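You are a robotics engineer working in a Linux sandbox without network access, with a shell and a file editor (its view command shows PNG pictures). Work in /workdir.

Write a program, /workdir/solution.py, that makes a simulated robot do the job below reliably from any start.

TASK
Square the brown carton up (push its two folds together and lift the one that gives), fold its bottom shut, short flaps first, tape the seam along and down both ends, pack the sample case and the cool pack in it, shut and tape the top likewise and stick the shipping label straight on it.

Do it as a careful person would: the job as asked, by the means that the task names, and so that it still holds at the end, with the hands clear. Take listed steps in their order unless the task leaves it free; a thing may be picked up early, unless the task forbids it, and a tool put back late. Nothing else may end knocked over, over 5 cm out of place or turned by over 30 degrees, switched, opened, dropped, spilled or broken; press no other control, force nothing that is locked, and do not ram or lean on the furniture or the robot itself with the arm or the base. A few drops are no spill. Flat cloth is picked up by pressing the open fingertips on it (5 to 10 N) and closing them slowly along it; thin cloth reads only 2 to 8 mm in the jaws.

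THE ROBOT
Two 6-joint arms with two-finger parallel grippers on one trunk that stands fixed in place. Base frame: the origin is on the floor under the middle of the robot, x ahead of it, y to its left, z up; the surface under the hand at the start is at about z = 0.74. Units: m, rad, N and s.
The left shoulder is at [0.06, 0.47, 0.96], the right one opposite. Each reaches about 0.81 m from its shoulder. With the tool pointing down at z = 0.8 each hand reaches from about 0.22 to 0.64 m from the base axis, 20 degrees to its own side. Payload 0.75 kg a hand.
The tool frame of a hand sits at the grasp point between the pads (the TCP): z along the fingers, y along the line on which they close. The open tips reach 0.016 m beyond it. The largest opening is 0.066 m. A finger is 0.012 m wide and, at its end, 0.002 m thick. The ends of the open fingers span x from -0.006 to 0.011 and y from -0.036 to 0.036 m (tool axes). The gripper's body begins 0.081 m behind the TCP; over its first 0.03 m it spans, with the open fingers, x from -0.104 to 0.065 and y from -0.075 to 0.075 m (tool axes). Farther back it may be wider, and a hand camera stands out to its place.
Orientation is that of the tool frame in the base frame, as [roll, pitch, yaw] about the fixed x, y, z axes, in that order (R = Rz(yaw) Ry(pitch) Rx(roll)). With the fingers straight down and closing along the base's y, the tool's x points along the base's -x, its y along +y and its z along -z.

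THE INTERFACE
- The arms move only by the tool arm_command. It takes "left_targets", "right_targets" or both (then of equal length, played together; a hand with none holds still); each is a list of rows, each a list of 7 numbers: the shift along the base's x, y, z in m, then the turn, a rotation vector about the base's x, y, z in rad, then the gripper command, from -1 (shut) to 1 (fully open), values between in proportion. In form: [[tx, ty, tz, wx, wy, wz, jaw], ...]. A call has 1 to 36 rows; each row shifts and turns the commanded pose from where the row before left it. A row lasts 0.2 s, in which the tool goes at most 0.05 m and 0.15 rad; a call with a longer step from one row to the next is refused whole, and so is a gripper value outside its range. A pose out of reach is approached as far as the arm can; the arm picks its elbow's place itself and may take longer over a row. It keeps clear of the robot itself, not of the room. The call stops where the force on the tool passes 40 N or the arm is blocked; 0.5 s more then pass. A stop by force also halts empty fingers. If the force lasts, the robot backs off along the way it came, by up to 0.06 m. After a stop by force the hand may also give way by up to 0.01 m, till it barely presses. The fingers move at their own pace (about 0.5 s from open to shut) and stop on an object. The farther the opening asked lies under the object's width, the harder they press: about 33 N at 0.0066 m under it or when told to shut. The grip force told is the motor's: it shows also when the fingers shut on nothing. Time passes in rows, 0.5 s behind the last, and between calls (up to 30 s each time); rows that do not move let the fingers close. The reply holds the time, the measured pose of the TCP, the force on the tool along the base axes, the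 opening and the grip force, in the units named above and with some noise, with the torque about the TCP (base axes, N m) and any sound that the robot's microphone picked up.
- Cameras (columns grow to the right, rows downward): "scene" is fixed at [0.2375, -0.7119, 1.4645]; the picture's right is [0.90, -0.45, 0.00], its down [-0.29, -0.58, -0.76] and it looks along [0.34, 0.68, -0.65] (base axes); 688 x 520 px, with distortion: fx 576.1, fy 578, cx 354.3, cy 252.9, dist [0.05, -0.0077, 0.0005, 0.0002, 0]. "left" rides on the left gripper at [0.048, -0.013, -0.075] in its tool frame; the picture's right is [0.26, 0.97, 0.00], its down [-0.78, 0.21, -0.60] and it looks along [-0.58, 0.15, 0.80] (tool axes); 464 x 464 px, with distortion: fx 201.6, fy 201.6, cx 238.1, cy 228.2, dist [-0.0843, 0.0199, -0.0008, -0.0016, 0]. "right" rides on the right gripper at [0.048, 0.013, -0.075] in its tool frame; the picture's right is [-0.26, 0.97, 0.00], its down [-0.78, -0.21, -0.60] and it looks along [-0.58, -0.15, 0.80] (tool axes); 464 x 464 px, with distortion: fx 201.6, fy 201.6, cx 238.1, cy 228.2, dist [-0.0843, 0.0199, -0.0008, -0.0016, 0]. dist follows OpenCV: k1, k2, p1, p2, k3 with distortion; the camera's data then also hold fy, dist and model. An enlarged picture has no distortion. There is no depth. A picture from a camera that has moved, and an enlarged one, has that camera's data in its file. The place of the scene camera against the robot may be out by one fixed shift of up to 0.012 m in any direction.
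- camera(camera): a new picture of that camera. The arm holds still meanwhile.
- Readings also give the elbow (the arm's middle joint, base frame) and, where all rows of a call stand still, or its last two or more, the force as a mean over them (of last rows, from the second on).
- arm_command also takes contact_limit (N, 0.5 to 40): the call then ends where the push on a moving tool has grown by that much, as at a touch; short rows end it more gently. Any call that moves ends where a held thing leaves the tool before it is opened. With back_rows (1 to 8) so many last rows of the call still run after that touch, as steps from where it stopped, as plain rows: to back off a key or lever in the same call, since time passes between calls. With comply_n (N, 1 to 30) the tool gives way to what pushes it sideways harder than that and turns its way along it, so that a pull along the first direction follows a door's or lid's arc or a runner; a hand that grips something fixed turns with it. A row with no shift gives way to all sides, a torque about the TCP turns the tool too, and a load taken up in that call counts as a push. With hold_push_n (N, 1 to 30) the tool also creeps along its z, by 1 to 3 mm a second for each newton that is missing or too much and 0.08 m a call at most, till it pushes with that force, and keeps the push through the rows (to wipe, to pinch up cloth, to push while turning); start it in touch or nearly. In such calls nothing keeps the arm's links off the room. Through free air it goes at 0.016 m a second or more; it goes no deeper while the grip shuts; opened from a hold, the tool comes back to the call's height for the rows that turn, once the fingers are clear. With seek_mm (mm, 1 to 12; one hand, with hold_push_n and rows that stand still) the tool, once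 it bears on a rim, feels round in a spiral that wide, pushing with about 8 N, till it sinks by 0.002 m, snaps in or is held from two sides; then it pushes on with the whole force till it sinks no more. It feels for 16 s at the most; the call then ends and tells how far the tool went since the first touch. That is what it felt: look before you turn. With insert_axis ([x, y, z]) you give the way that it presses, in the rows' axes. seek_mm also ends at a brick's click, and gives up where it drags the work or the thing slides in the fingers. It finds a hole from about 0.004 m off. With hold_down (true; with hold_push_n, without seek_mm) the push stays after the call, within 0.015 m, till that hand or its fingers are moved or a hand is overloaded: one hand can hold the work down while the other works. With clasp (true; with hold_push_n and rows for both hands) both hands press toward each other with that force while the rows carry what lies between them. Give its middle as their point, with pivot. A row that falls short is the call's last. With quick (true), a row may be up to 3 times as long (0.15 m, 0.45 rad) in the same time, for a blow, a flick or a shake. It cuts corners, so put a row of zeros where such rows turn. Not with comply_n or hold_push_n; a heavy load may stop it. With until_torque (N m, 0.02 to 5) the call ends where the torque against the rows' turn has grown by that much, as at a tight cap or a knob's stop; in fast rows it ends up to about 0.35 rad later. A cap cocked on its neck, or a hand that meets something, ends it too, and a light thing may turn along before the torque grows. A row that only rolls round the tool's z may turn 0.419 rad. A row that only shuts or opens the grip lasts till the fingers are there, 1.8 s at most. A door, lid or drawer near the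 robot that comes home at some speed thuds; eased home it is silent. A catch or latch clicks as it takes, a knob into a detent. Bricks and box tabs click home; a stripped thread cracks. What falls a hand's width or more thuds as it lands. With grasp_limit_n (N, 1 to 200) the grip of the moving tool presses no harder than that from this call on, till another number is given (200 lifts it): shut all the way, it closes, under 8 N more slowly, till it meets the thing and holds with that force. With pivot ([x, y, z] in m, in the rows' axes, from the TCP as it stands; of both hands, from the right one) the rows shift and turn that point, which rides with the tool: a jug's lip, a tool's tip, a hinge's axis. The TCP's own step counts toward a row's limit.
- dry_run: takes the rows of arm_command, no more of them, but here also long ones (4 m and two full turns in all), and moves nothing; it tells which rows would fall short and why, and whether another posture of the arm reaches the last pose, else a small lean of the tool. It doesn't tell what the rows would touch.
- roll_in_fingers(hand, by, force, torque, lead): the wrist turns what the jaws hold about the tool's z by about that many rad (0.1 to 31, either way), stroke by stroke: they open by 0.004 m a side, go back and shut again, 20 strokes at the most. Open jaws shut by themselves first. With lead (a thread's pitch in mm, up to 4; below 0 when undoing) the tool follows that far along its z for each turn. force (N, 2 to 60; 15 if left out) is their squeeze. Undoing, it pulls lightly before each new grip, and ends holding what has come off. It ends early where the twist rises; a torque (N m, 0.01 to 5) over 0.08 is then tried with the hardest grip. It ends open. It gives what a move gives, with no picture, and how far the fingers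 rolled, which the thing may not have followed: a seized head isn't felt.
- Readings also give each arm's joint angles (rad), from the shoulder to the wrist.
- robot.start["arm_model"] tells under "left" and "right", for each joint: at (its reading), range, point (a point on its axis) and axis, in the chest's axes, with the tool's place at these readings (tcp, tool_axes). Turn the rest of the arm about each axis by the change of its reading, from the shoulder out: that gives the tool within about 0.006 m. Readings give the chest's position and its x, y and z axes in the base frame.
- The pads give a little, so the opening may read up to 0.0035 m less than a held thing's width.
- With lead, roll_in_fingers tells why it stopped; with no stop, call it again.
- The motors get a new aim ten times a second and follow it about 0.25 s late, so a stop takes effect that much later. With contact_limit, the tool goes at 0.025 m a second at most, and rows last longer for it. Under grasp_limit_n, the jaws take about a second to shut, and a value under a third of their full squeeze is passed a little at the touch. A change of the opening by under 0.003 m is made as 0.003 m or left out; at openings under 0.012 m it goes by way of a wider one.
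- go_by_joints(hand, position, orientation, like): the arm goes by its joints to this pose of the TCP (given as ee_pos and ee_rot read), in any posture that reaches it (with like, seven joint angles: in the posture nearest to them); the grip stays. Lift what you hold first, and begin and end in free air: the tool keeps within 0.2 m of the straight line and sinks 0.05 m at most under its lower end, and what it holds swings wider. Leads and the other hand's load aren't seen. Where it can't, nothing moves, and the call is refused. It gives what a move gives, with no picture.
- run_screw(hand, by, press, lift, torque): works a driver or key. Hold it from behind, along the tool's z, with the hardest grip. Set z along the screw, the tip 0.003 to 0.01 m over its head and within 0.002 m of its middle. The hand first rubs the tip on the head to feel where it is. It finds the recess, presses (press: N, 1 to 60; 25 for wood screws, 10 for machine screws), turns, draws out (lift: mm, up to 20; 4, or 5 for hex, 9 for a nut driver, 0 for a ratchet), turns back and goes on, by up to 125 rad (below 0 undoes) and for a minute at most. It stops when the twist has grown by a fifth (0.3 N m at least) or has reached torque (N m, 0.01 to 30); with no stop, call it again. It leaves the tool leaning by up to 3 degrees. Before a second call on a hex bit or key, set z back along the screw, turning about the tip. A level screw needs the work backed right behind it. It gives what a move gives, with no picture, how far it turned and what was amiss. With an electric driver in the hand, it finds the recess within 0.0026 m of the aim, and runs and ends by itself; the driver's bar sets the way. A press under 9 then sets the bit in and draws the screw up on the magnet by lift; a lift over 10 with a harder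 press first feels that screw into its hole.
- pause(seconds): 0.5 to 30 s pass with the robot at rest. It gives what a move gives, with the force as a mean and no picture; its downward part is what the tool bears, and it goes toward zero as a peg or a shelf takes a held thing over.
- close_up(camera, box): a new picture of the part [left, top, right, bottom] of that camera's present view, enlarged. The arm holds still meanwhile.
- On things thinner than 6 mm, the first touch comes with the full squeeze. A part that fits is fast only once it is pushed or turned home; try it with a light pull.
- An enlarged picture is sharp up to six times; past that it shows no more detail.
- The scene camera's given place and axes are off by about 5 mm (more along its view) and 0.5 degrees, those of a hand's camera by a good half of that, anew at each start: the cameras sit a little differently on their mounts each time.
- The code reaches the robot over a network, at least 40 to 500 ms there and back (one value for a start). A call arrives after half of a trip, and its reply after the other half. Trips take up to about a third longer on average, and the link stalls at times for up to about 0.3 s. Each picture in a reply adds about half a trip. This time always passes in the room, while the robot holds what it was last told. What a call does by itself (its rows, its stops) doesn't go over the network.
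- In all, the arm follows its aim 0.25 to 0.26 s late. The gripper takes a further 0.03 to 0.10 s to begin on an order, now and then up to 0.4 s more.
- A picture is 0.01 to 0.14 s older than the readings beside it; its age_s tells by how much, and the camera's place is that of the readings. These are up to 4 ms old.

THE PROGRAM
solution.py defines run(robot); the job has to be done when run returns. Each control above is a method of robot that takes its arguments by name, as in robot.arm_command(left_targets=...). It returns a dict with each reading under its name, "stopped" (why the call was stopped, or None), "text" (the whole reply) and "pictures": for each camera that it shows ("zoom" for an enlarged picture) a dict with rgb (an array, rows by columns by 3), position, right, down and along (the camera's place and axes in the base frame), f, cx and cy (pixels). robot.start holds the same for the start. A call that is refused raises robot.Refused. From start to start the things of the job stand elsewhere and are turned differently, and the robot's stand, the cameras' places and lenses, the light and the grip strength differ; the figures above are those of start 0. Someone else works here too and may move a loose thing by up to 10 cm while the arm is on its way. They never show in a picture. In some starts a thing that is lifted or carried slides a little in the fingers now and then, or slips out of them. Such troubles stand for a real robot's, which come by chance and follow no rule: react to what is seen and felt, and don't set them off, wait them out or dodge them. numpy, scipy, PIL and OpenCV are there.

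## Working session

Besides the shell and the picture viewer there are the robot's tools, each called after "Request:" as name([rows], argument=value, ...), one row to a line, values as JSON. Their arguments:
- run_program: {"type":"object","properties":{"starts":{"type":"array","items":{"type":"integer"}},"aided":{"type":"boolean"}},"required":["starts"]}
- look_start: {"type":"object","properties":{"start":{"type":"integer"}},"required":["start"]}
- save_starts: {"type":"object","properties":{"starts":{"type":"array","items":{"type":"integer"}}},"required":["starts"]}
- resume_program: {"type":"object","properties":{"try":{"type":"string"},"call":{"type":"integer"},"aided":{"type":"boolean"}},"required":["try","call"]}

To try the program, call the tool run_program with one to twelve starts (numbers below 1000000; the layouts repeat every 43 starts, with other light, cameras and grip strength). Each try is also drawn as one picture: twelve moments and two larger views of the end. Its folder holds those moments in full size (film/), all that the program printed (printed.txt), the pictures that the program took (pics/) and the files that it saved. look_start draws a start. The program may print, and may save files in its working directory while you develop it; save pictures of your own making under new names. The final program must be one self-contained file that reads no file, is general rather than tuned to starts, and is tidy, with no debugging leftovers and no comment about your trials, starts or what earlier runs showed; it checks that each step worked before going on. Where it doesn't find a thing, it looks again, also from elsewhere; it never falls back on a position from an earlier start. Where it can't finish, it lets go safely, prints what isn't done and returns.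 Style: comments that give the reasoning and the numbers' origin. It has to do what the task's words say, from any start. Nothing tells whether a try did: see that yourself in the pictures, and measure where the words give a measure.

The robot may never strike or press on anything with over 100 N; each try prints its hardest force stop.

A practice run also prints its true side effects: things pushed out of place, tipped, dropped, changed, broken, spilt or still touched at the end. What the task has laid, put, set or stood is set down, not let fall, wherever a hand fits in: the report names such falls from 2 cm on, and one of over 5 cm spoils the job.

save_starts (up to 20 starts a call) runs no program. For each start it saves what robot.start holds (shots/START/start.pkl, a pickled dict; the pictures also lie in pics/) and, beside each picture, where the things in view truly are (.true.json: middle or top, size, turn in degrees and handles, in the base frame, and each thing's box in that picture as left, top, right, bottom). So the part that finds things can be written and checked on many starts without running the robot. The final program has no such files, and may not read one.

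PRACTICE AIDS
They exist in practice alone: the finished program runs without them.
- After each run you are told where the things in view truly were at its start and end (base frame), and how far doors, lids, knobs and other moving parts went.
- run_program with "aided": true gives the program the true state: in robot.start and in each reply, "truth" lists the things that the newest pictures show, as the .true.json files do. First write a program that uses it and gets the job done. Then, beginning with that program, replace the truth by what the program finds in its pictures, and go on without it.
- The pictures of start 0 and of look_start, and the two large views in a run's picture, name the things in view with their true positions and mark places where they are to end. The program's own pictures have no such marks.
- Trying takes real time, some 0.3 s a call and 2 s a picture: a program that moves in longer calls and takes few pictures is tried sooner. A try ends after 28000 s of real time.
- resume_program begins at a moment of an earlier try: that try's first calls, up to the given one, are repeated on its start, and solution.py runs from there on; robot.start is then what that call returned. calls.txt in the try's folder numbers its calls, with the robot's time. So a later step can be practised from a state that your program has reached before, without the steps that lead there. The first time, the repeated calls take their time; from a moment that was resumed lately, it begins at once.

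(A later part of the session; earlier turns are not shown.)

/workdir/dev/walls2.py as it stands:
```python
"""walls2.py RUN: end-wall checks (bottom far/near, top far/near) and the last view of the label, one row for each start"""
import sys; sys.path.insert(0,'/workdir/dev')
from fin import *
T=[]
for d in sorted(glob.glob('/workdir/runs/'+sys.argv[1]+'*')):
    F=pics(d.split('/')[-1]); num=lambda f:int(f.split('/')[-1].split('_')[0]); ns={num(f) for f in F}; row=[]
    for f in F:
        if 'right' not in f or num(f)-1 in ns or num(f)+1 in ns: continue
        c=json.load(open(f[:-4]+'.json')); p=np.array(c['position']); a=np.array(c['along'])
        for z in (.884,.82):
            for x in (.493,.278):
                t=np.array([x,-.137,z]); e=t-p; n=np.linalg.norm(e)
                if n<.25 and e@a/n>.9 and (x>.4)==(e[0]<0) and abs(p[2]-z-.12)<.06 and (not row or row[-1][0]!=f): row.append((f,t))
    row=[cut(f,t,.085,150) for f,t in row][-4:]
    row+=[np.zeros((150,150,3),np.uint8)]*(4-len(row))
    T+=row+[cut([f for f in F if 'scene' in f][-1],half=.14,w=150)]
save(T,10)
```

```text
truly, at the start (base frame, m): brown carton middle [0.369, -0.186, 0.742], turned -82.0 degrees; sample case middle [0.37, 0.034, 0.771], turned -173.0 degrees; brown carton inside top [0.324, -0.192, 0.816], turned -82.0 degrees; cool pack middle [0.358, 0.137, 0.761], turned -173.0 degrees; shipping label middle [0.536, 0.033, 0.815], turned -81.0 degrees; cold goods tray middle [0.364, 0.085, 0.748], turned -173.0 degrees; brown carton left bottom flap middle [0.281, -0.165, 0.748], turned to 0.0 degrees (shut 90.0, open 0.0); brown carton left wall middle [0.364, -0.154, 0.748], turned to 2.0 degrees (shut 90.0, open 0.0); label feeder middle [0.562, 0.037, 0.777], turned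 -81.0 degrees; brown carton front bottom flap middle [0.282, -0.198, 0.742], turned to 0.0 degrees (shut 90.0, open 0.0); brown carton left top flap middle [0.447, -0.142, 0.748], turned to 0.0 degrees (shut 90.0, open 0.0); brown carton back bottom flap middle [0.301, -0.341, 0.751], turned to 0.0 degrees (shut 90.0, open 0.0); brown carton front top flap middle [0.455, -0.174, 0.742], turned to 0.0 degrees (shut 90.0, open 0.0); brown carton back wall middle [0.388, -0.33, 0.751], turned to 178.0 degrees (shut 90.0, open 0.0); brown carton back top flap middle [0.475, -0.318, 0.751], turned to 0.0 degrees (shut 90.0, open 0.0)
truly, at the end (base frame, m): brown carton middle [0.397, -0.214, 0.849], turned 92.0 degrees; sample case middle [0.37, 0.034, 0.771], turned -173.0 degrees; brown carton inside top [0.349, -0.141, 0.848], turned 92.0 degrees; cool pack middle [0.358, 0.137, 0.761], turned -173.0 degrees; shipping label middle [0.536, 0.033, 0.815], turned -81.0 degrees; brown carton right wall middle [0.394, -0.139, 0.955], turned to 89.8 degrees (shut 90.0, open 0.0); brown carton right bottom flap middle [0.349, -0.141, 0.919], turned to 92.6 degrees (shut 90.0, open 0.0); brown carton front bottom flap middle [0.345, -0.179, 0.849], turned to 90.5 degrees (shut 90.0, open 0.0); brown carton right top flap middle [0.478, -0.136, 0.955], turned to -0.0 degrees (shut 90.0, open 0.0); brown carton front top flap middle [0.484, -0.21, 0.849], turned to -0.1 degrees (shut 90.0, open 0.0); cold goods tray middle [0.364, 0.085, 0.748], turned -173.0 degrees; brown carton back wall middle [0.391, -0.065, 0.848], turned to 90.2 degrees (shut 90.0, open 0.0); brown carton back bottom flap middle [0.342, -0.104, 0.849], turned to 90.5 degrees (shut 90.0, open 0.0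); brown carton back top flap middle [0.479, -0.062, 0.848], turned to 0.4 degrees (shut 90.0, open 0.0); red tape gun middle [0.38, -0.568, 0.769], turned 0.0 degrees; label feeder middle [0.562, 0.037, 0.777], turned -81.0 degrees
truly, parts that move: brown carton left bottom flap turns from 90 (shut) to 0 (open) degrees: 0 at the start, 0 to 152.8 on the way, 93.5 at the end; brown carton left wall turns from 90 (shut) to 0 (open) degrees: 2 at the start, 2 to 135 on the way, 89.8 at the end; brown carton front bottom flap turns from 90 (shut) to 0 (open) degrees: 0 at the start, -2.1 to 90.7 on the way, 90.5 at the end; brown carton left top flap turns from 90 (shut) to 0 (open) degrees: 0 at the start, 0 to 1.6 on the way, 1.2 at the end; brown carton back bottom flap turns from 90 (shut) to 0 (open) degrees: 0 at the start, 0 to 90.7 on the way, 90.5 at the end; brown carton front top flap turns from 90 (shut) to 0 (open) degrees: 0 at the start, -0.7 to 1.1 on the way, -0.1 at the end; brown carton back wall turns from 90 (shut) to 0 (open) degrees: 178 at the start, 45 to 178 on the way, 90.2 at the end; brown carton back top flap turns from 90 (shut) to 0 (open) degrees: 0 at the start, 0 to 1.8 on the way, 0.4 at the end
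Could not square the carton up: a fingertip has slid over its fold.
Could not stand it upright: stopped in row 4 (left hand): the force on the tool passed its limit at 40 N (the readings are from after the stop); the commanded pose is now the measured one.
Could not stand it upright: stopped in row 3 (left hand): the force on the tool passed its limit at 40 N (the readings are from after the stop); the commanded pose is now the measured one.
Could not stand it upright: stopped in row 4 (left hand): the force on the tool passed its limit at 40 N (the readings are from after the stop); the commanded pose is now the measured one.
Could not stand it upright: stopped in row 4 (left hand): the force on the tool passed its limit at 40 N (the readings are from after the stop); the commanded pose is now the measured one.
Could not stand it upright: stopped in row 2 (left hand): the force on the tool passed its limit at 40 N (the readings are from after the stop); the commanded pose is now the measured one.
Not done: stand it upright; open its top wide; pack the cool pack; pack the sample case; fold the top shut; tape the top; put the tape gun back; see that the top's tape goes down both ends; stick the label on; take the hands away.

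start 3248: the program ran to its end; ended at 1218 s after 808 calls; force stops 0; side effects: none; picture: runs/123_start3248/film.png
truly, at the start (base frame, m): brown carton middle [0.467, -0.028, 0.742], turned -90.0 degrees; sample case middle [0.439, 0.174, 0.771], turned -177.0 degrees; brown carton inside top [0.422, -0.028, 0.816], turned -90.0 degrees; cool pack middle [0.434, 0.278, 0.761], turned -177.0 degrees; shipping label middle [0.636, 0.19, 0.815], turned -90.0 degrees; brown carton front bottom flap middle [0.379, -0.028, 0.742], turned to 0.0 degrees (shut 90.0, open 0.0); brown carton left bottom flap middle [0.383, 0.005, 0.748], turned to 0.0 degrees (shut 90.0, open 0.0); brown carton back bottom flap middle [0.379, -0.173, 0.751], turned to 0.0 degrees (shut 90.0, open 0.0); brown carton left wall middle [0.467, 0.005, 0.748], turned to 2.0 degrees (shut 90.0, open 0.0); brown carton back wall middle [0.467, -0.173, 0.751], turned to 178.0 degrees (shut 90.0, open 0.0); brown carton left top flap middle [0.551, 0.005, 0.748], turned to 0.0 degrees (shut 90.0, open 0.0); brown carton front top flap middle [0.555, -0.028, 0.742], turned to 0.0 degrees (shut 90.0, open 0.0); brown carton back top flap middle [0.555, -0.173, 0.751], turned to 0.0 degrees (shut 90.0, open 0.0); cold goods tray middle [0.437, 0.226, 0.748], turned -177.0 degrees; label feeder middle [0.662, 0.19, 0.777], turned -90.0 degrees; red tape gun middle [0.507, -0.399, 0.769], turned 0.0 degrees
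truly, at the end (base frame, m): brown carton middle [0.391, -0.208, 0.792], turned 175.0 degrees; shipping label middle [0.394, -0.115, 0.845], turned -96.0 degrees; brown carton front top flap middle [0.394, -0.172, 0.843], turned to 90.1 degrees (shut 90.0, open 0.0); brown carton right top flap middle [0.325, -0.127, 0.839], turned to 89.9 degrees (shut 90.0, open 0.0); brown carton left top flap middle [0.464, -0.141, 0.839], turned to 89.9 degrees (shut 90.0, open 0.0); cold goods tray middle [0.437, 0.226, 0.748], turned -177.0 degrees; brown carton back top flap middle [0.394, -0.097, 0.843], turned to 90.2 degrees (shut 90.0, open 0.0); brown carton right wall middle [0.288, -0.125, 0.792], turned to 87.3 degrees (shut 90.0, open 0.0); red tape gun middle [0.498, -0.397, 0.769], turned 2.0 degrees; brown carton back wall middle [0.397, -0.06, 0.792], turned to 92.7 degrees (shut 90.0, open 0.0); brown carton left wall middle [0.501, -0.143, 0.792], turned to 87.3 degrees (shut 90.0, open 0.0); brown carton back bottom flap middle [0.394, -0.097, 0.742], turned to 90.0 degrees (shut 90.0, open 0.0); label feeder middle [0.662, 0.19, 0.777], turned -90.0 degrees
truly, parts that move: brown carton front bottom flap turns from 90 (shut) to 0 (open) degrees: 0 at the start, -2 to 90.5 on the way, 90 at the end; brown carton left bottom flap turns from 90 (shut) to 0 (open) degrees: 0 at the start, 0 to 155 on the way, 89.7 at the end; brown carton back bottom flap turns from 90 (shut) to 0 (open) degrees: 0 at the start, 0 to 90.4 on the way, 90 at the end; brown carton left wall turns from 90 (shut) to 0 (open) degrees: 2 at the start, 2 to 134.5 on the way, 87.3 at the end; brown carton back wall turns from 90 (shut) to 0 (open) degrees: 178 at the start, 45.5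 to 178 on the way, 92.7 at the end; brown carton left top flap turns from 90 (shut) to 0 (open) degrees: 0 at the start, 0 to 145.7 on the way, 89.9 at the end; brown carton front top flap turns from 90 (shut) to 0 (open) degrees: 0 at the start, -69.9 to 90.4 on the way, 90.1 at the end; brown carton back top flap turns from 90 (shut) to 0 (open) degrees: 0 at the start, -75.9 to 90.4 on the way, 90.2 at the end
The carton is packed, taped and labelled.

start 3252: the program ran to its end; ended at 1214 s after 827 calls; force stops 0; side effects: none; picture: runs/123_start3252/film.png
truly, at the start (base frame, m): brown carton middle [0.367, -0.028, 0.742], turned -90.0 degrees; sample case middle [0.363, 0.244, 0.771], turned 169.0 degrees; brown carton inside top [0.322, -0.028, 0.816], turned -90.0 degrees; cool pack middle [0.383, 0.346, 0.761], turned 169.0 degrees; shipping label middle [0.536, 0.19, 0.815], turned -90.0 degrees; brown carton left wall middle [0.367, 0.005, 0.748], turned to 2.0 degrees (shut 90.0, open 0.0); brown carton left bottom flap middle [0.283, 0.005, 0.748], turned to 0.0 degrees (shut 90.0, open 0.0); brown carton front bottom flap middle [0.279, -0.028, 0.742], turned to 0.0 degrees (shut 90.0, open 0.0); brown carton left top flap middle [0.451, 0.005, 0.748], turned to 0.0 degrees (shut 90.0, open 0.0); brown carton front top flap middle [0.455, -0.028, 0.742], turned to 0.0 degrees (shut 90.0, open 0.0); brown carton back wall middle [0.367, -0.173, 0.751], turned to 178.0 degrees (shut 90.0, open 0.0); brown carton back bottom flap middle [0.279, -0.173, 0.751], turned to 0.0 degrees (shut 90.0, open 0.0); brown carton back top flap middle [0.455, -0.173, 0.751], turned to 0.0 degrees (shut 90.0, open 0.0); cold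 goods tray middle [0.373, 0.295, 0.748], turned 169.0 degrees; label feeder middle [0.562, 0.19, 0.777], turned -90.0 degrees; red tape gun middle [0.407, -0.4, 0.769], turned 0.0 degrees
truly, at the end (base frame, m): brown carton middle [0.381, -0.205, 0.792], turned 177.0 degrees; shipping label middle [0.39, -0.106, 0.845], turned -93.0 degrees; brown carton front top flap middle [0.383, -0.168, 0.843], turned to 90.1 degrees (shut 90.0, open 0.0); red tape gun middle [0.4, -0.396, 0.769], turned 3.0 degrees; brown carton right top flap middle [0.312, -0.125, 0.839], turned to 90.0 degrees (shut 90.0, open 0.0); cold goods tray middle [0.373, 0.295, 0.748], turned 169.0 degrees; brown carton left top flap middle [0.452, -0.136, 0.839], turned to 90.0 degrees (shut 90.0, open 0.0); brown carton back top flap middle [0.381, -0.093, 0.843], turned to 90.3 degrees (shut 90.0, open 0.0); brown carton right wall middle [0.275, -0.124, 0.792], turned to 87.4 degrees (shut 90.0, open 0.0); brown carton back wall middle [0.383, -0.056, 0.792], turned to 92.6 degrees (shut 90.0, open 0.0); label feeder middle [0.562, 0.19, 0.777], turned -90.0 degrees; brown carton left wall middle [0.489, -0.136, 0.792], turned to 87.4 degrees (shut 90.0, open 0.0)
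truly, parts that move: brown carton left wall turns from 90 (shut) to 0 (open) degrees: 2 at the start, 2 to 135 on the way, 87.4 at the end; brown carton left bottom flap turns from 90 (shut) to 0 (open) degrees: 0 at the start, 0 to 153.2 on the way, 89.7 at the end; brown carton front bottom flap turns from 90 (shut) to 0 (open) degrees: 0 at the start, -2 to 90.4 on the way, 90 at the end; brown carton left top flap turns from 90 (shut) to 0 (open) degrees: 0 at the start, 0 to 145.3 on the way, 90 at the end; brown carton front top flap turns from 90 (shut) to 0 (open) degrees: 0 at the start, -70.2 to 90.4 on the way, 90.1 at the end; brown carton back wall turns from 90 (shut) to 0 (open) degrees: 178 at the start, 45 to 178 on the way, 92.6 at the end; brown carton back bottom flap turns from 90 (shut) to 0 (open) degrees: 0 at the start, 0 to 90.4 on the way, 90 at the end; brown carton back top flap turns from 90 (shut) to 0 (open) degrees: 0 at the start, -71 to 90.4 on the way, 90.3 at the end
The carton is packed, taped and labelled.

start 3256: the program ran to its end; ended at 1207 s after 849 calls; force stops 0; side effects: none; picture: runs/123_start3256/film.png
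truly, at the start (base frame, m): brown carton middle [0.409, -0.105, 0.742], turned -86.0 degrees; sample case middle [0.532, 0.171, 0.771], turned -79.0 degrees; brown carton inside top [0.364, -0.109, 0.816], turned -86.0 degrees; cool pack middle [0.429, 0.152, 0.761], turned -79.0 degrees; shipping label middle [0.676, 0.161, 0.815], turned -85.0 degrees; brown carton left bottom flap middle [0.323, -0.079, 0.748], turned to 0.0 degrees (shut 90.0, open 0.0); brown carton front bottom flap middle [0.321, -0.112, 0.742], turned to 0.0 degrees (shut 90.0, open 0.0); cold goods tray middle [0.481, 0.162, 0.748], turned -79.0 degrees; brown carton left wall middle [0.406, -0.073, 0.748], turned to 2.0 degrees (shut 90.0, open 0.0); brown carton back bottom flap middle [0.331, -0.256, 0.751], turned to 0.0 degrees (shut 90.0, open 0.0); brown carton back wall middle [0.419, -0.25, 0.751], turned to 178.0 degrees (shut 90.0, open 0.0); brown carton left top flap middle [0.49, -0.067, 0.748], turned to 0.0 degrees (shut 90.0, open 0.0); brown carton front top flap middle [0.496, -0.099, 0.742], turned to 0.0 degrees (shut 90.0, open 0.0); brown carton back top flap middle [0.506, -0.244, 0.751], turned to 0.0 degrees (shut 90.0, open 0.0); label feeder middle [0.702, 0.163, 0.777], turned -85.0 degrees
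truly, at the end (base frame, m): brown carton middle [0.396, -0.211, 0.792], turned 176.0 degrees; shipping label middle [0.4, -0.117, 0.845], turned -95.0 degrees; brown carton front top flap middle [0.399, -0.174, 0.843], turned to 90.2 degrees (shut 90.0, open 0.0); brown carton right top flap middle [0.329, -0.13, 0.839], turned to 89.9 degrees (shut 90.0, open 0.0); brown carton left top flap middle [0.469, -0.143, 0.839], turned to 89.9 degrees (shut 90.0, open 0.0); brown carton back top flap middle [0.399, -0.099, 0.843], turned to 90.2 degrees (shut 90.0, open 0.0); brown carton right wall middle [0.292, -0.129, 0.792], turned to 87.9 degrees (shut 90.0, open 0.0); cold goods tray middle [0.481, 0.162, 0.748], turned -80.0 degrees; red tape gun middle [0.487, -0.456, 0.769], turned -18.0 degrees; brown carton back wall middle [0.402, -0.063, 0.792], turned to 92.1 degrees (shut 90.0, open 0.0); brown carton left wall middle [0.506, -0.145, 0.792], turned to 87.9 degrees (shut 90.0, open 0.0)
truly, parts that move: brown carton left bottom flap turns from 90 (shut) to 0 (open) degrees: 0 at the start, 0 to 154.1 on the way, 89.7 at the end; brown carton front bottom flap turns from 90 (shut) to 0 (open) degrees: 0 at the start, -2.2 to 90.5 on the way, 90 at the end; brown carton left wall turns from 90 (shut) to 0 (open) degrees: 2 at the start, 2 to 135 on the way, 87.9 at the end; brown carton back bottom flap turns from 90 (shut) to 0 (open) degrees: 0 at the start, 0 to 90.5 on the way, 90 at the end; brown carton back wall turns from 90 (shut) to 0 (open) degrees: 178 at the start, 45 to 178 on the way, 92.1 at the end; brown carton left top flap turns from 90 (shut) to 0 (open) degrees: 0 at the start, 0 to 146.2 on the way, 89.9 at the end; brown carton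 front top flap turns from 90 (shut) to 0 (open) degrees: 0 at the start, -63.8 to 90.4 on the way, 90.2 at the end; brown carton back top flap turns from 90 (shut) to 0 (open) degrees: 0 at the start, -70.3 to 90.4 on the way, 90.2 at the end
Could not pack the sample case: stopped in row 3 (left hand): the held thing left the tool; the commanded pose is now the measured one.
Could not pack the sample case: stopped in row 6 (left hand): the held thing left the tool; the commanded pose is now the measured one.
The carton is packed, taped and labelled.

start 3260: the program ran to its end; ended at 1447 s after 904 calls; force stops 0; side effects: none; picture: runs/123_start3260/film.png
truly, at the start (base frame, m): brown carton middle [0.37, 0.021, 0.742], turned -102.0 degrees; sample case middle [0.416, 0.245, 0.771], turned -96.0 degrees; brown carton inside top [0.326, 0.03, 0.816], turned -102.0 degrees; cool pack middle [0.313, 0.257, 0.761], turned -96.0 degrees; shipping label middle [0.553, 0.141, 0.815], turned -96.0 degrees; cold goods tray middle [0.364, 0.251, 0.748], turned -96.0 degrees; brown carton back bottom flap middle [0.255, -0.103, 0.751], turned to 0.0 degrees (shut 90.0, open 0.0); brown carton front bottom flap middle [0.284, 0.039, 0.742], turned to 0.0 degrees (shut 90.0, open 0.0); brown carton left bottom flap middle [0.294, 0.07, 0.748], turned to 0.0 degrees (shut 90.0, open 0.0); brown carton back wall middle [0.341, -0.12, 0.751], turned to 178.0 degrees (shut 90.0, open 0.0); brown carton left wall middle [0.376, 0.053, 0.748], turned to 2.0 degrees (shut 90.0, open 0.0); label feeder middle [0.579, 0.138, 0.777], turned -96.0 degrees; brown carton left top flap middle [0.458, 0.037, 0.748], turned to 0.0 degrees (shut 90.0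, open 0.0); brown carton back top flap middle [0.426, -0.138, 0.751], turned to 0.0 degrees (shut 90.0, open 0.0); brown carton front top flap middle [0.456, 0.004, 0.742], turned to 0.0 degrees (shut 90.0, open 0.0)
truly, at the end (base frame, m): brown carton middle [0.384, -0.206, 0.792], turned 176.0 degrees; shipping label middle [0.39, -0.108, 0.845], turned -94.0 degrees; brown carton front top flap middle [0.387, -0.169, 0.843], turned to 90.1 degrees (shut 90.0, open 0.0); red tape gun middle [0.4, -0.405, 0.769], turned 12.0 degrees; brown carton right top flap middle [0.317, -0.125, 0.839], turned to 90.0 degrees (shut 90.0, open 0.0); cold goods tray middle [0.364, 0.251, 0.748], turned -96.0 degrees; brown carton left top flap middle [0.456, -0.138, 0.839], turned to 90.0 degrees (shut 90.0, open 0.0); brown carton back top flap middle [0.386, -0.094, 0.843], turned to 90.3 degrees (shut 90.0, open 0.0); brown carton right wall middle [0.28, -0.123, 0.792], turned to 87.4 degrees (shut 90.0, open 0.0); brown carton back wall middle [0.389, -0.057, 0.792], turned to 92.6 degrees (shut 90.0, open 0.0); brown carton left wall middle [0.493, -0.14, 0.792], turned to 87.4 degrees (shut 90.0, open 0.0); label feeder middle [0.579, 0.138, 0.777], turned -96.0 degrees
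truly, parts that move: brown carton back bottom flap turns from 90 (shut) to 0 (open) degrees: 0 at the start, 0 to 90.5 on the way, 90 at the end; brown carton front bottom flap turns from 90 (shut) to 0 (open) degrees: 0 at the start, -2.1 to 90.4 on the way, 90 at the end; brown carton left bottom flap turns from 90 (shut) to 0 (open) degrees: 0 at the start, 0 to 153.7 on the way, 89.7 at the end; brown carton back wall turns from 90 (shut) to 0 (open) degrees: 178 at the start, 45 to 178 on the way, 92.6 at the end; brown carton left wall turns from 90 (shut) to 0 (open) degrees: 2 at the start, 2 to 135 on the way, 87.4 at the end; brown carton left top flap turns from 90 (shut) to 0 (open) degrees: 0 at the start, 0 to 146.7 on the way, 90 at the end; brown carton back top flap turns from 90 (shut) to 0 (open) degrees: 0 at the start, -72.4 to 90.4 on the way, 90.3 at the end; brown carton front top flap turns from 90 (shut) to 0 (open) degrees: 0 at the start, -68.7 to 90.4 on the way, 90.1 at the end
Could not lay the tape gun aside: stopped in row 10 (right hand): the held thing left the tool; the commanded pose is now the measured one.
The carton is packed, taped and labelled.

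start 3266: the program ran to its end; ended at 1309 s after 759 calls; force stops 0; side effects: none; picture: runs/123_start3266/film.png
truly, at the start (base frame, m): brown carton middle [0.367, -0.128, 0.742], turned -90.0 degrees; sample case middle [0.414, 0.12, 0.771], turned -90.0 degrees; brown carton inside top [0.322, -0.128, 0.816], turned -90.0 degrees; cool pack middle [0.31, 0.12, 0.761], turned -90.0 degrees; shipping label middle [0.536, 0.09, 0.815], turned -90.0 degrees; brown carton left wall middle [0.367, -0.095, 0.748], turned to 2.0 degrees (shut 90.0, open 0.0); brown carton back wall middle [0.367, -0.273, 0.751], turned to 178.0 degrees (shut 90.0, open 0.0); brown carton front top flap middle [0.455, -0.128, 0.742], turned to 0.0 degrees (shut 90.0, open 0.0); brown carton left top flap middle [0.451, -0.095, 0.748], turned to 0.0 degrees (shut 90.0, open 0.0); brown carton front bottom flap middle [0.279, -0.128, 0.742], turned to 0.0 degrees (shut 90.0, open 0.0); brown carton left bottom flap middle [0.283, -0.095, 0.748], turned to 0.0 degrees (shut 90.0, open 0.0); brown carton back top flap middle [0.455, -0.273, 0.751], turned to 0.0 degrees (shut 90.0, open 0.0); brown carton back bottom flap middle [0.279, -0.273, 0.751], turned to 0.0 degrees (shut 90.0, open 0.0); cold goods tray middle [0.362, 0.12, 0.748], turned -90.0 degrees; label feeder middle [0.562, 0.09, 0.777], turned -90.0 degrees; red tape gun middle [0.407, -0.5, 0.769], turned 0.0 degrees
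truly, at the end (base frame, m): brown carton middle [0.381, -0.209, 0.792], turned 176.0 degrees; shipping label middle [0.386, -0.111, 0.845], turned -94.0 degrees; brown carton front top flap middle [0.383, -0.172, 0.843], turned to 90.2 degrees (shut 90.0, open 0.0); brown carton right top flap middle [0.313, -0.127, 0.839], turned to 90.0 degrees (shut 90.0, open 0.0); cold goods tray middle [0.362, 0.12, 0.748], turned -90.0 degrees; brown carton left top flap middle [0.453, -0.141, 0.839], turned to 90.0 degrees (shut 90.0, open 0.0); red tape gun middle [0.399, -0.496, 0.769], turned 1.0 degrees; brown carton back top flap middle [0.383, -0.097, 0.843], turned to 90.3 degrees (shut 90.0, open 0.0); brown carton right wall middle [0.276, -0.126, 0.792], turned to 87.4 degrees (shut 90.0, open 0.0); brown carton back wall middle [0.385, -0.06, 0.792], turned to 92.6 degrees (shut 90.0, open 0.0); brown carton left wall middle [0.49, -0.142, 0.792], turned to 87.4 degrees (shut 90.0, open 0.0); label feeder middle [0.562, 0.09, 0.777], turned -90.0 degrees
truly, parts that move: brown carton left wall turns from 90 (shut) to 0 (open) degrees: 2 at the start, 2 to 134.8 on the way, 87.4 at the end; brown carton back wall turns from 90 (shut) to 0 (open) degrees: 178 at the start, 45.2 to 178 on the way, 92.6 at the end; brown carton front top flap turns from 90 (shut) to 0 (open) degrees: 0 at the start, -68.2 to 90.4 on the way, 90.2 at the end; brown carton left top flap turns from 90 (shut) to 0 (open) degrees: 0 at the start, 0 to 143.4 on the way, 90 at the end; brown carton front bottom flap turns from 90 (shut) to 0 (open) degrees: 0 at the start, -2.1 to 90.4 on the way, 90 at the end; brown carton left bottom flap turns from 90 (shut) to 0 (open) degrees: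 0 at the start, 0 to 153 on the way, 89.7 at the end; brown carton back top flap turns from 90 (shut) to 0 (open) degrees: 0 at the start, -68.7 to 90.4 on the way, 90.3 at the end; brown carton back bottom flap turns from 90 (shut) to 0 (open) degrees: 0 at the start, 0 to 90.4 on the way, 90 at the end
The carton is packed, taped and labelled.
```

```bash
cd /workdir; cmp solution.py dev/final_v3.py && echo same; cat src/*.py | cmp - dev/final_v3.py && echo srcsame; ls runs | tail -3; ls runs/123* | head -30; python3 dev/walls2.py 123
```

```text
same
srcsame
123_start3256
123_start3260
123_start3266
runs/123_start3226:
calls.txt
film
film.png
pics
printed.txt
solution.py

runs/123_start3229:
calls.txt
film
film.png
pics
printed.txt
solution.py

runs/123_start3231:
calls.txt
film
film.png
pics
printed.txt
solution.py

runs/123_start3234:
calls.txt
film
film.png
pics
printed.txt
```

```bash
cd /workdir; cat src/50_carton.py
```

```text
# ---------------------------------------------------------------- opening, turning and shifting the carton

# Where the carton is closed and taped, its seam pointing at the robot: farther off the gun does not reach the far
# wall, nearer by it has no room between the near wall and the trunk.
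BENCH = placed(0.385, -0.135, TABLE, rad(-2))
# There, but turned so that each hand can come straight at one of its ends.
ASKEW = placed(0.375, -0.13, TABLE, rad(-75))
# The crease about which the right wall rises, in the axes of the flat carton.
HINGE = V(0.1, 0, 0.004)
# Where the left fingertips come down: 9 mm clear of the left fold, as they reach 9 mm toward it.
STOP = -0.123
# Where the flat carton is pressed on to drag it: in its middle, and 3 cm inside its right end.
FLAT_MIDDLE, FLAT_END = WIDTH / 2, 0.22
# How the carton is opened: its corner angle, the left hand's push, the right one's toward it and along the wall (N).
OPENING = ((2, 6, 8, 0), (10, 13, 15, 0), (22, 11, 13, 0), (40, 4, 5, 2), (48, 2, 2, 4), (80, 2, 2, 4), (92, 3, 2, 7))


def left_stop(roll, x, z, corner, force=0):
    """The shut left fingers as a stop at the left fold, in the axes of the flat carton. They lean out of the way
    of the wall as that rises, and push a little downward so as not to ride over the fold."""
    tilt = np.interp(corner, (40, 80, 92), (20, 40, 50))
    return tip_at(V(x, 0, z), rx(rad(roll)) @ lean(tilt, 0, -1), SHUT, force * V(1, 0, -0.2))


def claw_at(x, z, push=ZERO):
    """The outer finger of the open right hand at the right fold. It leans, as the fold opens only under an edge."""
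    R = lean(22, 180) @ rz(-SQUARE)
    return tip_at(V(x, 0, z) - 0.033 * R[:, 1] * np.sign(R[0, 1]), R, OPEN, push)


def lifting(hinge, corner, slide=0, squeeze=0, down=0, beyond=0):
    """The claw on the arc of the right fold: it pushes toward the left fold, and along the wall to stay hooked in."""
    wall = V(np.cos(rad(corner)), 0, np.sin(rad(corner)))
    x, _, z = hinge + slide * X + (WIDTH + beyond) * wall
    return claw_at(x, z, -squeeze * unit(LENGTH * X + WIDTH * wall) - down * wall)


def squaring_ways(slide, corner):
    """The ways that each hand may take if the carton slides this far to make room for the left one."""
    stops = ((STOP, 0.09, corner), (STOP, 0.002, corner), (STOP + slide, 0.016, 92), (slide - 0.13, 0.05, 90), (slide - 0.17, 0.12, 86))
    outside = lifting(HINGE + 0.02 * X, corner)
    return dict(left={roll: [left_stop(roll, *stop) for stop in stops] for roll in (0, -16, 16)},
                right={0: [outside.but(shift=0.08 * Z), outside.but(shift=-0.007 * Z), lifting(HINGE, max(corner, 40)),
                           lifting(HINGE, 92, slide), lifting(HINGE, 134, slide)]})


def turning_path(start, end, corners, lift):
    """Poses from one stance to another; in between, the corners keep so far off the table, and clear of the trunk."""
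    between = [start.toward(end, f) for f in np.linspace(0, 1, 7)]
    return [start] + [pose.but(shift=V(max(0, TRUNK_FRONT - x), 0, TABLE + lift - z))
                      for pose in between for x, _, z in [(pose @ corners).min(0)]] + [end]


class CartonWork(Cell):
    claw_height = 0.0005        # how much higher than planned the claw first meets the right fold

    def take_stock(self):
        """After a mishap, see from several sides which state the carton is in."""
        carton, views, fits = self.carton, [self.view(name) for name in CAMERAS], []
        for h in HANDS:
            if not self.arm[h].held:
                views += filter(None, [self.view_from_elsewhere(h, carton.pose.p, 0.35)])
                self.rest(h)
        for state in carton.variants():
            carton.state = state
            fits.append((self.measure(carton, views), carton.state))
        # A later variant has more freedom, so it has to fit clearly better.
        best = max(share for share, _ in fits)
        carton.state = next(state for share, state in fits if share >= best - 0.03)
        if best:
            carton.former = []

    def clearance(self, spots):
        """How far the carton would be from the other things at these spots; what is lower than 15 mm does not count."""
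        outline = np.vstack([corners for _, corners in self.carton.shape(self.carton.x)])
        low, high = [f(self.carton.spot.inv() @ outline, 0) for f in (np.min, np.max)]
        rim = V(*[(x, y, 0.015) for x in np.linspace(low[0], high[0], 7) for y in np.linspace(low[1], high[1], 7)])
        return self.gaps([(spot @ rim, np.zeros(len(rim))) for spot in spots], [self.carton]).min()

    def squaring_room(self, spot):
        """The margin that the hands have for squaring the carton at a spot, and the slide that gives it."""
        if self.gaps([(spot @ V((STOP, 0, 0.015), (STOP - 0.01, 0, 0.015)), np.zeros(2))], [self.carton])[0] < 0.005:
            return -1, 0        # the left fingertips would not get down to the table
        return max(((min(max(self.rate(h, [spot @ pose for pose in way], [self.carton])[0] for way in ways.values())
                         for h, ways in squaring_ways(slide, deg(self.carton.x[3])).items()), slide) for slide in (0.08, 0.11, 0.04, 0)),
                   key=lambda t: min(t[0], 0.12))

    def lay_out(self):
        """Turn and drag the flat carton to where both hands have room to work on it, unless it lies there."""
        for _ in range(5):
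            here = self.carton.spot
            best = (self.squaring_room(here)[0] + 0.04, here, here)
            turns = [placed(*here.p, yaw) for yaw in rad((-95, -85, -75)) if abs(yaw - here.yaw) > rad(7)]
            turns = [turned for turned in turns if any(self.rate('right', [here @ pose for pose in way], [self.carton])[0] > 0
                                                       for way in self.dragging_ways(turned, FLAT_END).values())]
            routes = [(turned, placed(x, here.p[1] + dy, TABLE, turned.yaw)) for turned in [here] + turns
                      for x in np.arange(max(0.33, self.edge + 0.05), 0.44, 0.02) for dy in np.arange(-0.06, 0.07, 0.02)]
            for turned, spot in sorted(routes, key=lambda route: 3 * apart(here, route[0]) + apart(*route)):
                if best[0] < 0.13 and self.clearance(dense([here, turned, spot])[1:]) > min(0.005, self.clearance([here]) - 0.002):
                    best = max(best, (self.squaring_room(spot)[0] - 0.02 * (turned is not here), turned, spot), key=lambda t: t[0])
            _, turned, spot = best
            if spot is here:
                return
            self.drag(*((spot, FLAT_MIDDLE) if turned is here else (turned, FLAT_END)))

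    def dragging_ways(self, spot, x):
        """The ways, in the carton's axes, on which the right hand may press it flat at x and take it to a spot."""
        here, corner = self.carton.spot, self.carton.x[3]
        risen = WIDTH * V(np.cos(corner) - 1, 0, np.sin(corner))
        bearing = deg(np.arctan2(*(here @ (x * X) - self.arm['right'].shoulder)[1::-1]) - here.yaw)
        presses = [tip_at(V(x, y, 0.012), lean(tilt, bearing, -1), OPEN) for y in (0, -0.04) for tilt in (10, 25, 35)]
        return dict(enumerate([press.but(shift=risen + 0.085 * Z), press, here.inv() @ spot @ press] for press in presses))

    def drag(self, spot, x):
        """The fingertips grip card better than the table does, so it follows them: straight if they press on its
        middle, and round its middle if they press on its end."""
        carton, ways = self.carton, self.dragging_ways(spot, x)
        above, press, _ = ways[self.approach(carton, lambda: carton.spot, right=ways)['right']]
        self.settle(dict(right=carton.spot @ above.but(shift=-0.06 * Z)))
        self.confirm(carton)
        self.settle(dict(right=carton.spot @ press.but(shift=0.015 * Z)))
        press = press.but(shift=self.feel(dict(right=carton.spot @ press))['right'] * Z)
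        self.bear(dict(right=[carton.spot.toward(spot, f) @ press.but(push=-12 * Z) for f in (0, 0.15, 0.4, 0.7, 1, 1)]), 7, jam=0.04)
        self.move(dict(right=[spot @ press, spot @ above]))
        carton.put(spot)
        carton.expect(corner=(min(deg(carton.x[3]), 40), deg(carton.x[3]) / 3))
        self.find(carton)

    def square(self):
        """Push the two folds together and lift the right one, then fold it well over so that it springs back square."""
        carton = self.carton
        if carton.x[3] > rad(80):
            return
        if carton.x[3] < rad(12) or self.squaring_room(carton.spot)[0] < 0:
            self.lay_out()
        room, slide = self.squaring_room(carton.spot)
        if room < TIGHT:
            raise Trouble('there is no room to square the carton')
        roll = self.approach(carton, lambda: carton.spot, **squaring_ways(slide, deg(carton.x[3])))['left']
        spot, start, stop_at = carton.spot, max(2, deg(carton.x[3])), partial(left_stop, roll)
        outside = lifting(HINGE + 0.02 * X, start)

        def go(step, **ways):
            self.move({h: [spot @ pose for pose in way] for h, way in ways.items()}, step=step)

        def off(h, pose):
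            return spot.inv() @ (self.read(h) @ (TIP * Z)) - pose @ (TIP * Z)

        def tips():
            return off('left', stop_at(0, 0, start)), off('right', claw_at(0, 0))

        def meet_fold(height):
            """Nudge the carton against the left hand. More than a touch would bend the arm off the fold's height."""
            self.settle(dict(left=spot @ stop_at(STOP, low, start), right=spot @ outside.but(shift=(height + 0.005) * Z)), step=0.008)
            rise = 0
            for x in (0.015, 0.008, 0.002, *np.arange(-0.002, -0.024, -0.003)):
                pose = lifting(HINGE + V(x, 0, height), start)
                go(0.005, right=[pose.but(shift=rise * Z)])
                lag = off('right', pose)
                rise -= 0.7 * lag[2]
                if x < -0.004 and lag[0] - tips()[0][0] + STOP > 0.0045:
                    return True
            return False

        def open_to(corners):
            ways = dict(left=[], right=[])
            for corner in corners:
                push, squeeze, down = [np.interp(max(corner, 2 * start - 4), *np.transpose(OPENING)[[0, k]]) for k in (1, 2, 3)]
                moved = slide * np.interp(corner, (max(40, start), 84), (0, 1))
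                ways['left'].append(stop_at(x + moved, low + np.interp(corner, (40, 48, 80, 92), (0, 0.006, 0.01, 0.014)), corner, push))
                ways['right'].append(lifting(hinge, corner, moved, squeeze, down))
            go(0.005 if corners[-1] < 30 else 0.01, **ways)

        # The folds are only 7 mm thick, so the hands feel for the table.
        self.settle(dict(left=spot @ stop_at(STOP, 0.02, start), right=spot @ outside.but(shift=0.012 * Z)))
        self.confirm(carton)
        felt = self.feel(dict(left=spot @ stop_at(STOP, 0, start), **dict(right=spot @ claw_at(0.265, 0)) if start < 6 else {}))
        low, height = felt['left'] + 0.0005, felt.get('right', 0) + self.claw_height
        if max(abs(low), abs(height)) > 0.009:
            raise Trouble('the fingers did not come down on the table beside the carton')
        # Met above its hinge while the left one is met below, the right fold is the one that gives.
        for _ in range(5):
            go(0.008, left=[stop_at(STOP, low + 0.008, start)], right=[outside.but(shift=(height + 0.012) * Z)])
            self.trim(*HANDS)
            if not meet_fold(height):
                height -= 0.003
                continue
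            left, right = tips()
            x, hinge = left[0], V(right[0] - WIDTH * np.cos(rad(start)), 0, HINGE[2] + height)
            open_to([start, min(start + 8, 86), min(start + 20, 90)])
            # The folds come 6 mm closer as it opens, and more if it stood open; far more means that a tip has slid over.
            closer = norm(left - right) - norm(np.subtract(*tips()))
            if closer > 0.018 + 0.03 * np.sin(rad(start)):
                self.claw_height -= 0.001
                raise Trouble('a fingertip has slid over its fold')
            if closer > 0.0035:
                break
            open_to([start])
            height += 0.002
        else:
            raise Trouble('neither fold gives')
        open_to([corner for corner in (40, 48, 56, 64, 72, 80, 86, 92) if corner > min(start + 20, 90)])
        # Once the left hand is gone, only the claw's weight on the upright wall keeps the carton from sliding away.
        hinge = hinge + off('right', lifting(hinge, 92, slide))[2] * Z
        go(0.005, right=[lifting(hinge, 94, slide, 2, 9)])
        go(0.015, left=squaring_ways(slide, start)['left'][roll][-2:] + [stop_at(slide - 0.22, 0.24, 60)],
           right=[lifting(hinge, corner, slide, 1, 8) for corner in (98, 103)])
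        go(0.01, right=[lifting(hinge, corner, slide, 1, 5) for corner in (110, 118, 126, 134)])
        self.pause(8)       # the creases set with time
        go(0.01, right=[lifting(hinge, corner, slide, beyond=beyond) for corner, beyond in (
            (126, 0.002), (116, 0.003), (106, 0.004), (96, 0.006), (86, 0.012), (76, 0.03), (72, 0.08))])
        carton.put(spot.but(shift=spot.R @ X * (slide - 0.012)))
        carton.expect(corner=(90, 20))
        if not self.look(carton) or abs(carton.x[3] - SQUARE) > rad(10):
            raise Trouble('the carton has not opened up square')

    def clasp(self, stance, spots, wall, lift=0.015):
        """Clasp the carton between the shut fingertips of both hands and take it into a stance, at most a quarter turn
        away, at the first of the spots that leaves the hands room. wall is the one that faces left."""
        carton = self.carton
        (box, half), = carton.bounds()
        corners = carton.pose.inv() @ box @ block(ZERO, half)
        outward = dict(left=OUTWARD[wall], right=-OUTWARD[wall])

        def path(spot):
            return turning_path(carton.pose, carton.frame(np.r_[spot.p[:2], spot.yaw, carton.x[3:]], stance), corners, lift)

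        def clasps(h, spot):
            # The fingers point at the wall's middle and, half way through the turn, downward.
            n, poses = outward[h], path(spot)
            down = frame(n, x=-poses[len(poses) // 2].R[2])[:, 0]
            # The open tube is held off its middle, so that the squeeze works against its springing flat.
            aside = -0.01 * Z if wall == LEFT else 0.006 * n[0] * Y
            for slant, swing, side in product((35, 25, 45), (0, -15, 15, -30, 30), (-1, 1)):
                toward = rot(n * rad(swing)) @ down
                R = frame(toward * np.sin(rad(slant)) - n * np.cos(rad(slant)), x=side * toward)
                if slant < 40 or side < 0:
                    yield tip_at(n * (REACH[wall] + BOARD / 2) + aside - leading_corner(R, n), R)

        def way(h, clasp, spot):
            clear, poses = clasp.but(shift=0.03 * outward[h]), path(spot)
            return [(poses[0] @ clear).but(shift=0.06 * Z), poses[0] @ clear] + [pose @ clasp for pose in poses[::2]] + [poses[-1] @ clear]

        best = (-np.inf, None, None)
        for spot in spots:
            if self.clearance([spot]) > min(0, self.clearance([carton.spot]) - 0.002):
                rated = {h: max(((self.rate(h, way(h, c, spot), [carton])[0], c) for c in clasps(h, spot)), key=lambda t: min(t[0], 0.15))
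                         for h in HANDS}
                best = max(best, (min(room for room, _ in rated.values()), spot, rated), key=lambda t: t[0])
                if best[0] > 0.1:
                    break
        _, spot, rated = best
        if not rated:
            raise Trouble('there is no room to turn the carton')
        clasp = {h: rated[h][1] for h in HANDS}
        self.approach(carton, lambda: carton.pose, **{h: {0: [carton.pose.inv() @ p for p in way(h, clasp[h], spot)]} for h in HANDS})
        poses = path(spot)
        self.settle({h: [poses[0] @ clasp[h].but(shift=gap * outward[h]) for gap in (0.03, 0.015)] for h in HANDS})
        self.confirm(carton)
        poses, carton.former = path(spot), [carton.state]
        carton.put(spot)
        carton.expect(stance)
        # 6 N hold the carton against turning between the tips; more would shear it.
        pressed = {h: clasp[h].but(push=-6 * outward[h]) for h in HANDS}
        self.move({h: poses[0] @ pressed[h] for h in HANDS}, step=0.005)
        self.move({h: [pose @ pressed[h] for pose in poses[1:]] for h in HANDS}, step=0.012, turn=0.07)
        self.move({h: [poses[-1] @ clasp[h].but(shift=gap * outward[h]) for gap in (0, 0.03)] for h in HANDS}, step=0.01)
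        self.rest(*HANDS)
        if not self.look(carton):
            raise Trouble('the carton has not come along')
        carton.former = []

    def bottom_up(self):
        carton = self.carton
        if carton.stance == 'tube':
            self.square()
            here = placed(*carton.pose.p[:2], TABLE, carton.x[2])
            carton.expect(corner=(deg(carton.x[3]), 10), upper=(0, 2), lower=(0, 2))
            spots = [ASKEW, here] + [here.toward(placed(0.37, y, TABLE, rad(-85)), 0.7) for y in (here.p[1], -0.13)]
            self.clasp('legs', [self.on_table(spot) for spot in spots], NEAR)

    def tip(self, stance):
        """One of the two quarter turns, toward the robot, that bring the taped bottom down."""
        carton = self.carton
        if carton.stance != stance:
            self.clasp(stance, [placed(0.39, y, TABLE, 0) for y in (-0.13, -0.11, -0.15, -0.09, -0.17, -0.07, -0.19, -0.05)], LEFT)
        if stance == 'over':
            carton.expect('upright', upper=(0, 3), lower=(90, 0.5))

    def shift(self, flap, spots, lift):
        """Take the carton through some spots by one of its standing flaps."""
        carton, n = self.carton, OUTWARD[flap]
        pinches = {(tilt, side): Pose(n * REACH[flap] + 0.04 * Z, rot(n * rad(tilt)) @ frame(-Z, y=side * n), jaw_for(0.035))
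                   for tilt in (0, 20, -20) for side in (1, -1)}

        def path():
            return [spot.but(shift=(carton.rim.p[2] - TABLE + lift) * Z) for spot in dense([carton.spot] + spots, 2)]

        pinch = pinches[self.approach(carton, lambda: carton.rim, right={
            choice: [pinch.but(shift=0.07 * Z), pinch] + [carton.rim.inv() @ pose @ pinch for pose in path()[::2]]
            for choice, pinch in pinches.items()})['right']]
        self.ease('right', carton.rim @ pinch)
        self.grip('right', SHUT, 20)
        if self.width('right') < 0.001:
            raise Trouble('the flap is not between the fingers')
        self.move(dict(right=[pose @ pinch.but(jaw=SHUT) for pose in path()]), step=0.012, turn=0.08)
        carton.put(spots[-1])
        self.settle(dict(right=carton.rim @ pinch.but(jaw=SHUT)), step=0.01)
        self.grip('right', pinch.jaw)
        self.move(dict(right=carton.rim @ pinch.but(shift=0.08 * Z)))
        self.rest('right')
        self.find(carton)

    def bring(self, goal, within=0.012, degrees=4):
        """On its legs the carton is lifted by a long flap and turned where it has room; upright it is slid by a short one.
        Folded flaps give no hold, so then it is clasped. Its place matters less sideways, and less with each try."""
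        carton = self.carton
        for slack in (1, 1.2, 1.5, 2, 2):
            if norm((carton.x[:2] - goal.p[:2]) * (1, 0.7)) < slack * within and abs(carton.x[2] - goal.yaw) < slack * rad(degrees):
                return
            if carton.upper[NEAR if carton.stance == 'upright' else RIGHT] > 15:
                self.clasp(carton.stance, [goal], LEFT, 0.015 * (carton.stance == 'legs'))
            elif carton.stance == 'upright':
                self.shift(NEAR, [goal], 0)
            elif abs(carton.x[2] - goal.yaw) < rad(20):
                self.shift(RIGHT, [goal], 0.015)
            else:
                turns = [[placed(*goal.p + dy * Y, a) for a in (carton.x[2], goal.yaw)] for dy in (0, 0.03, -0.03, 0.06, -0.06)]
                self.shift(RIGHT, max(turns, key=lambda spots: self.clearance(dense(spots, 6))) + [goal], 0.02)
        raise Trouble('the carton does not stay in its place')
```

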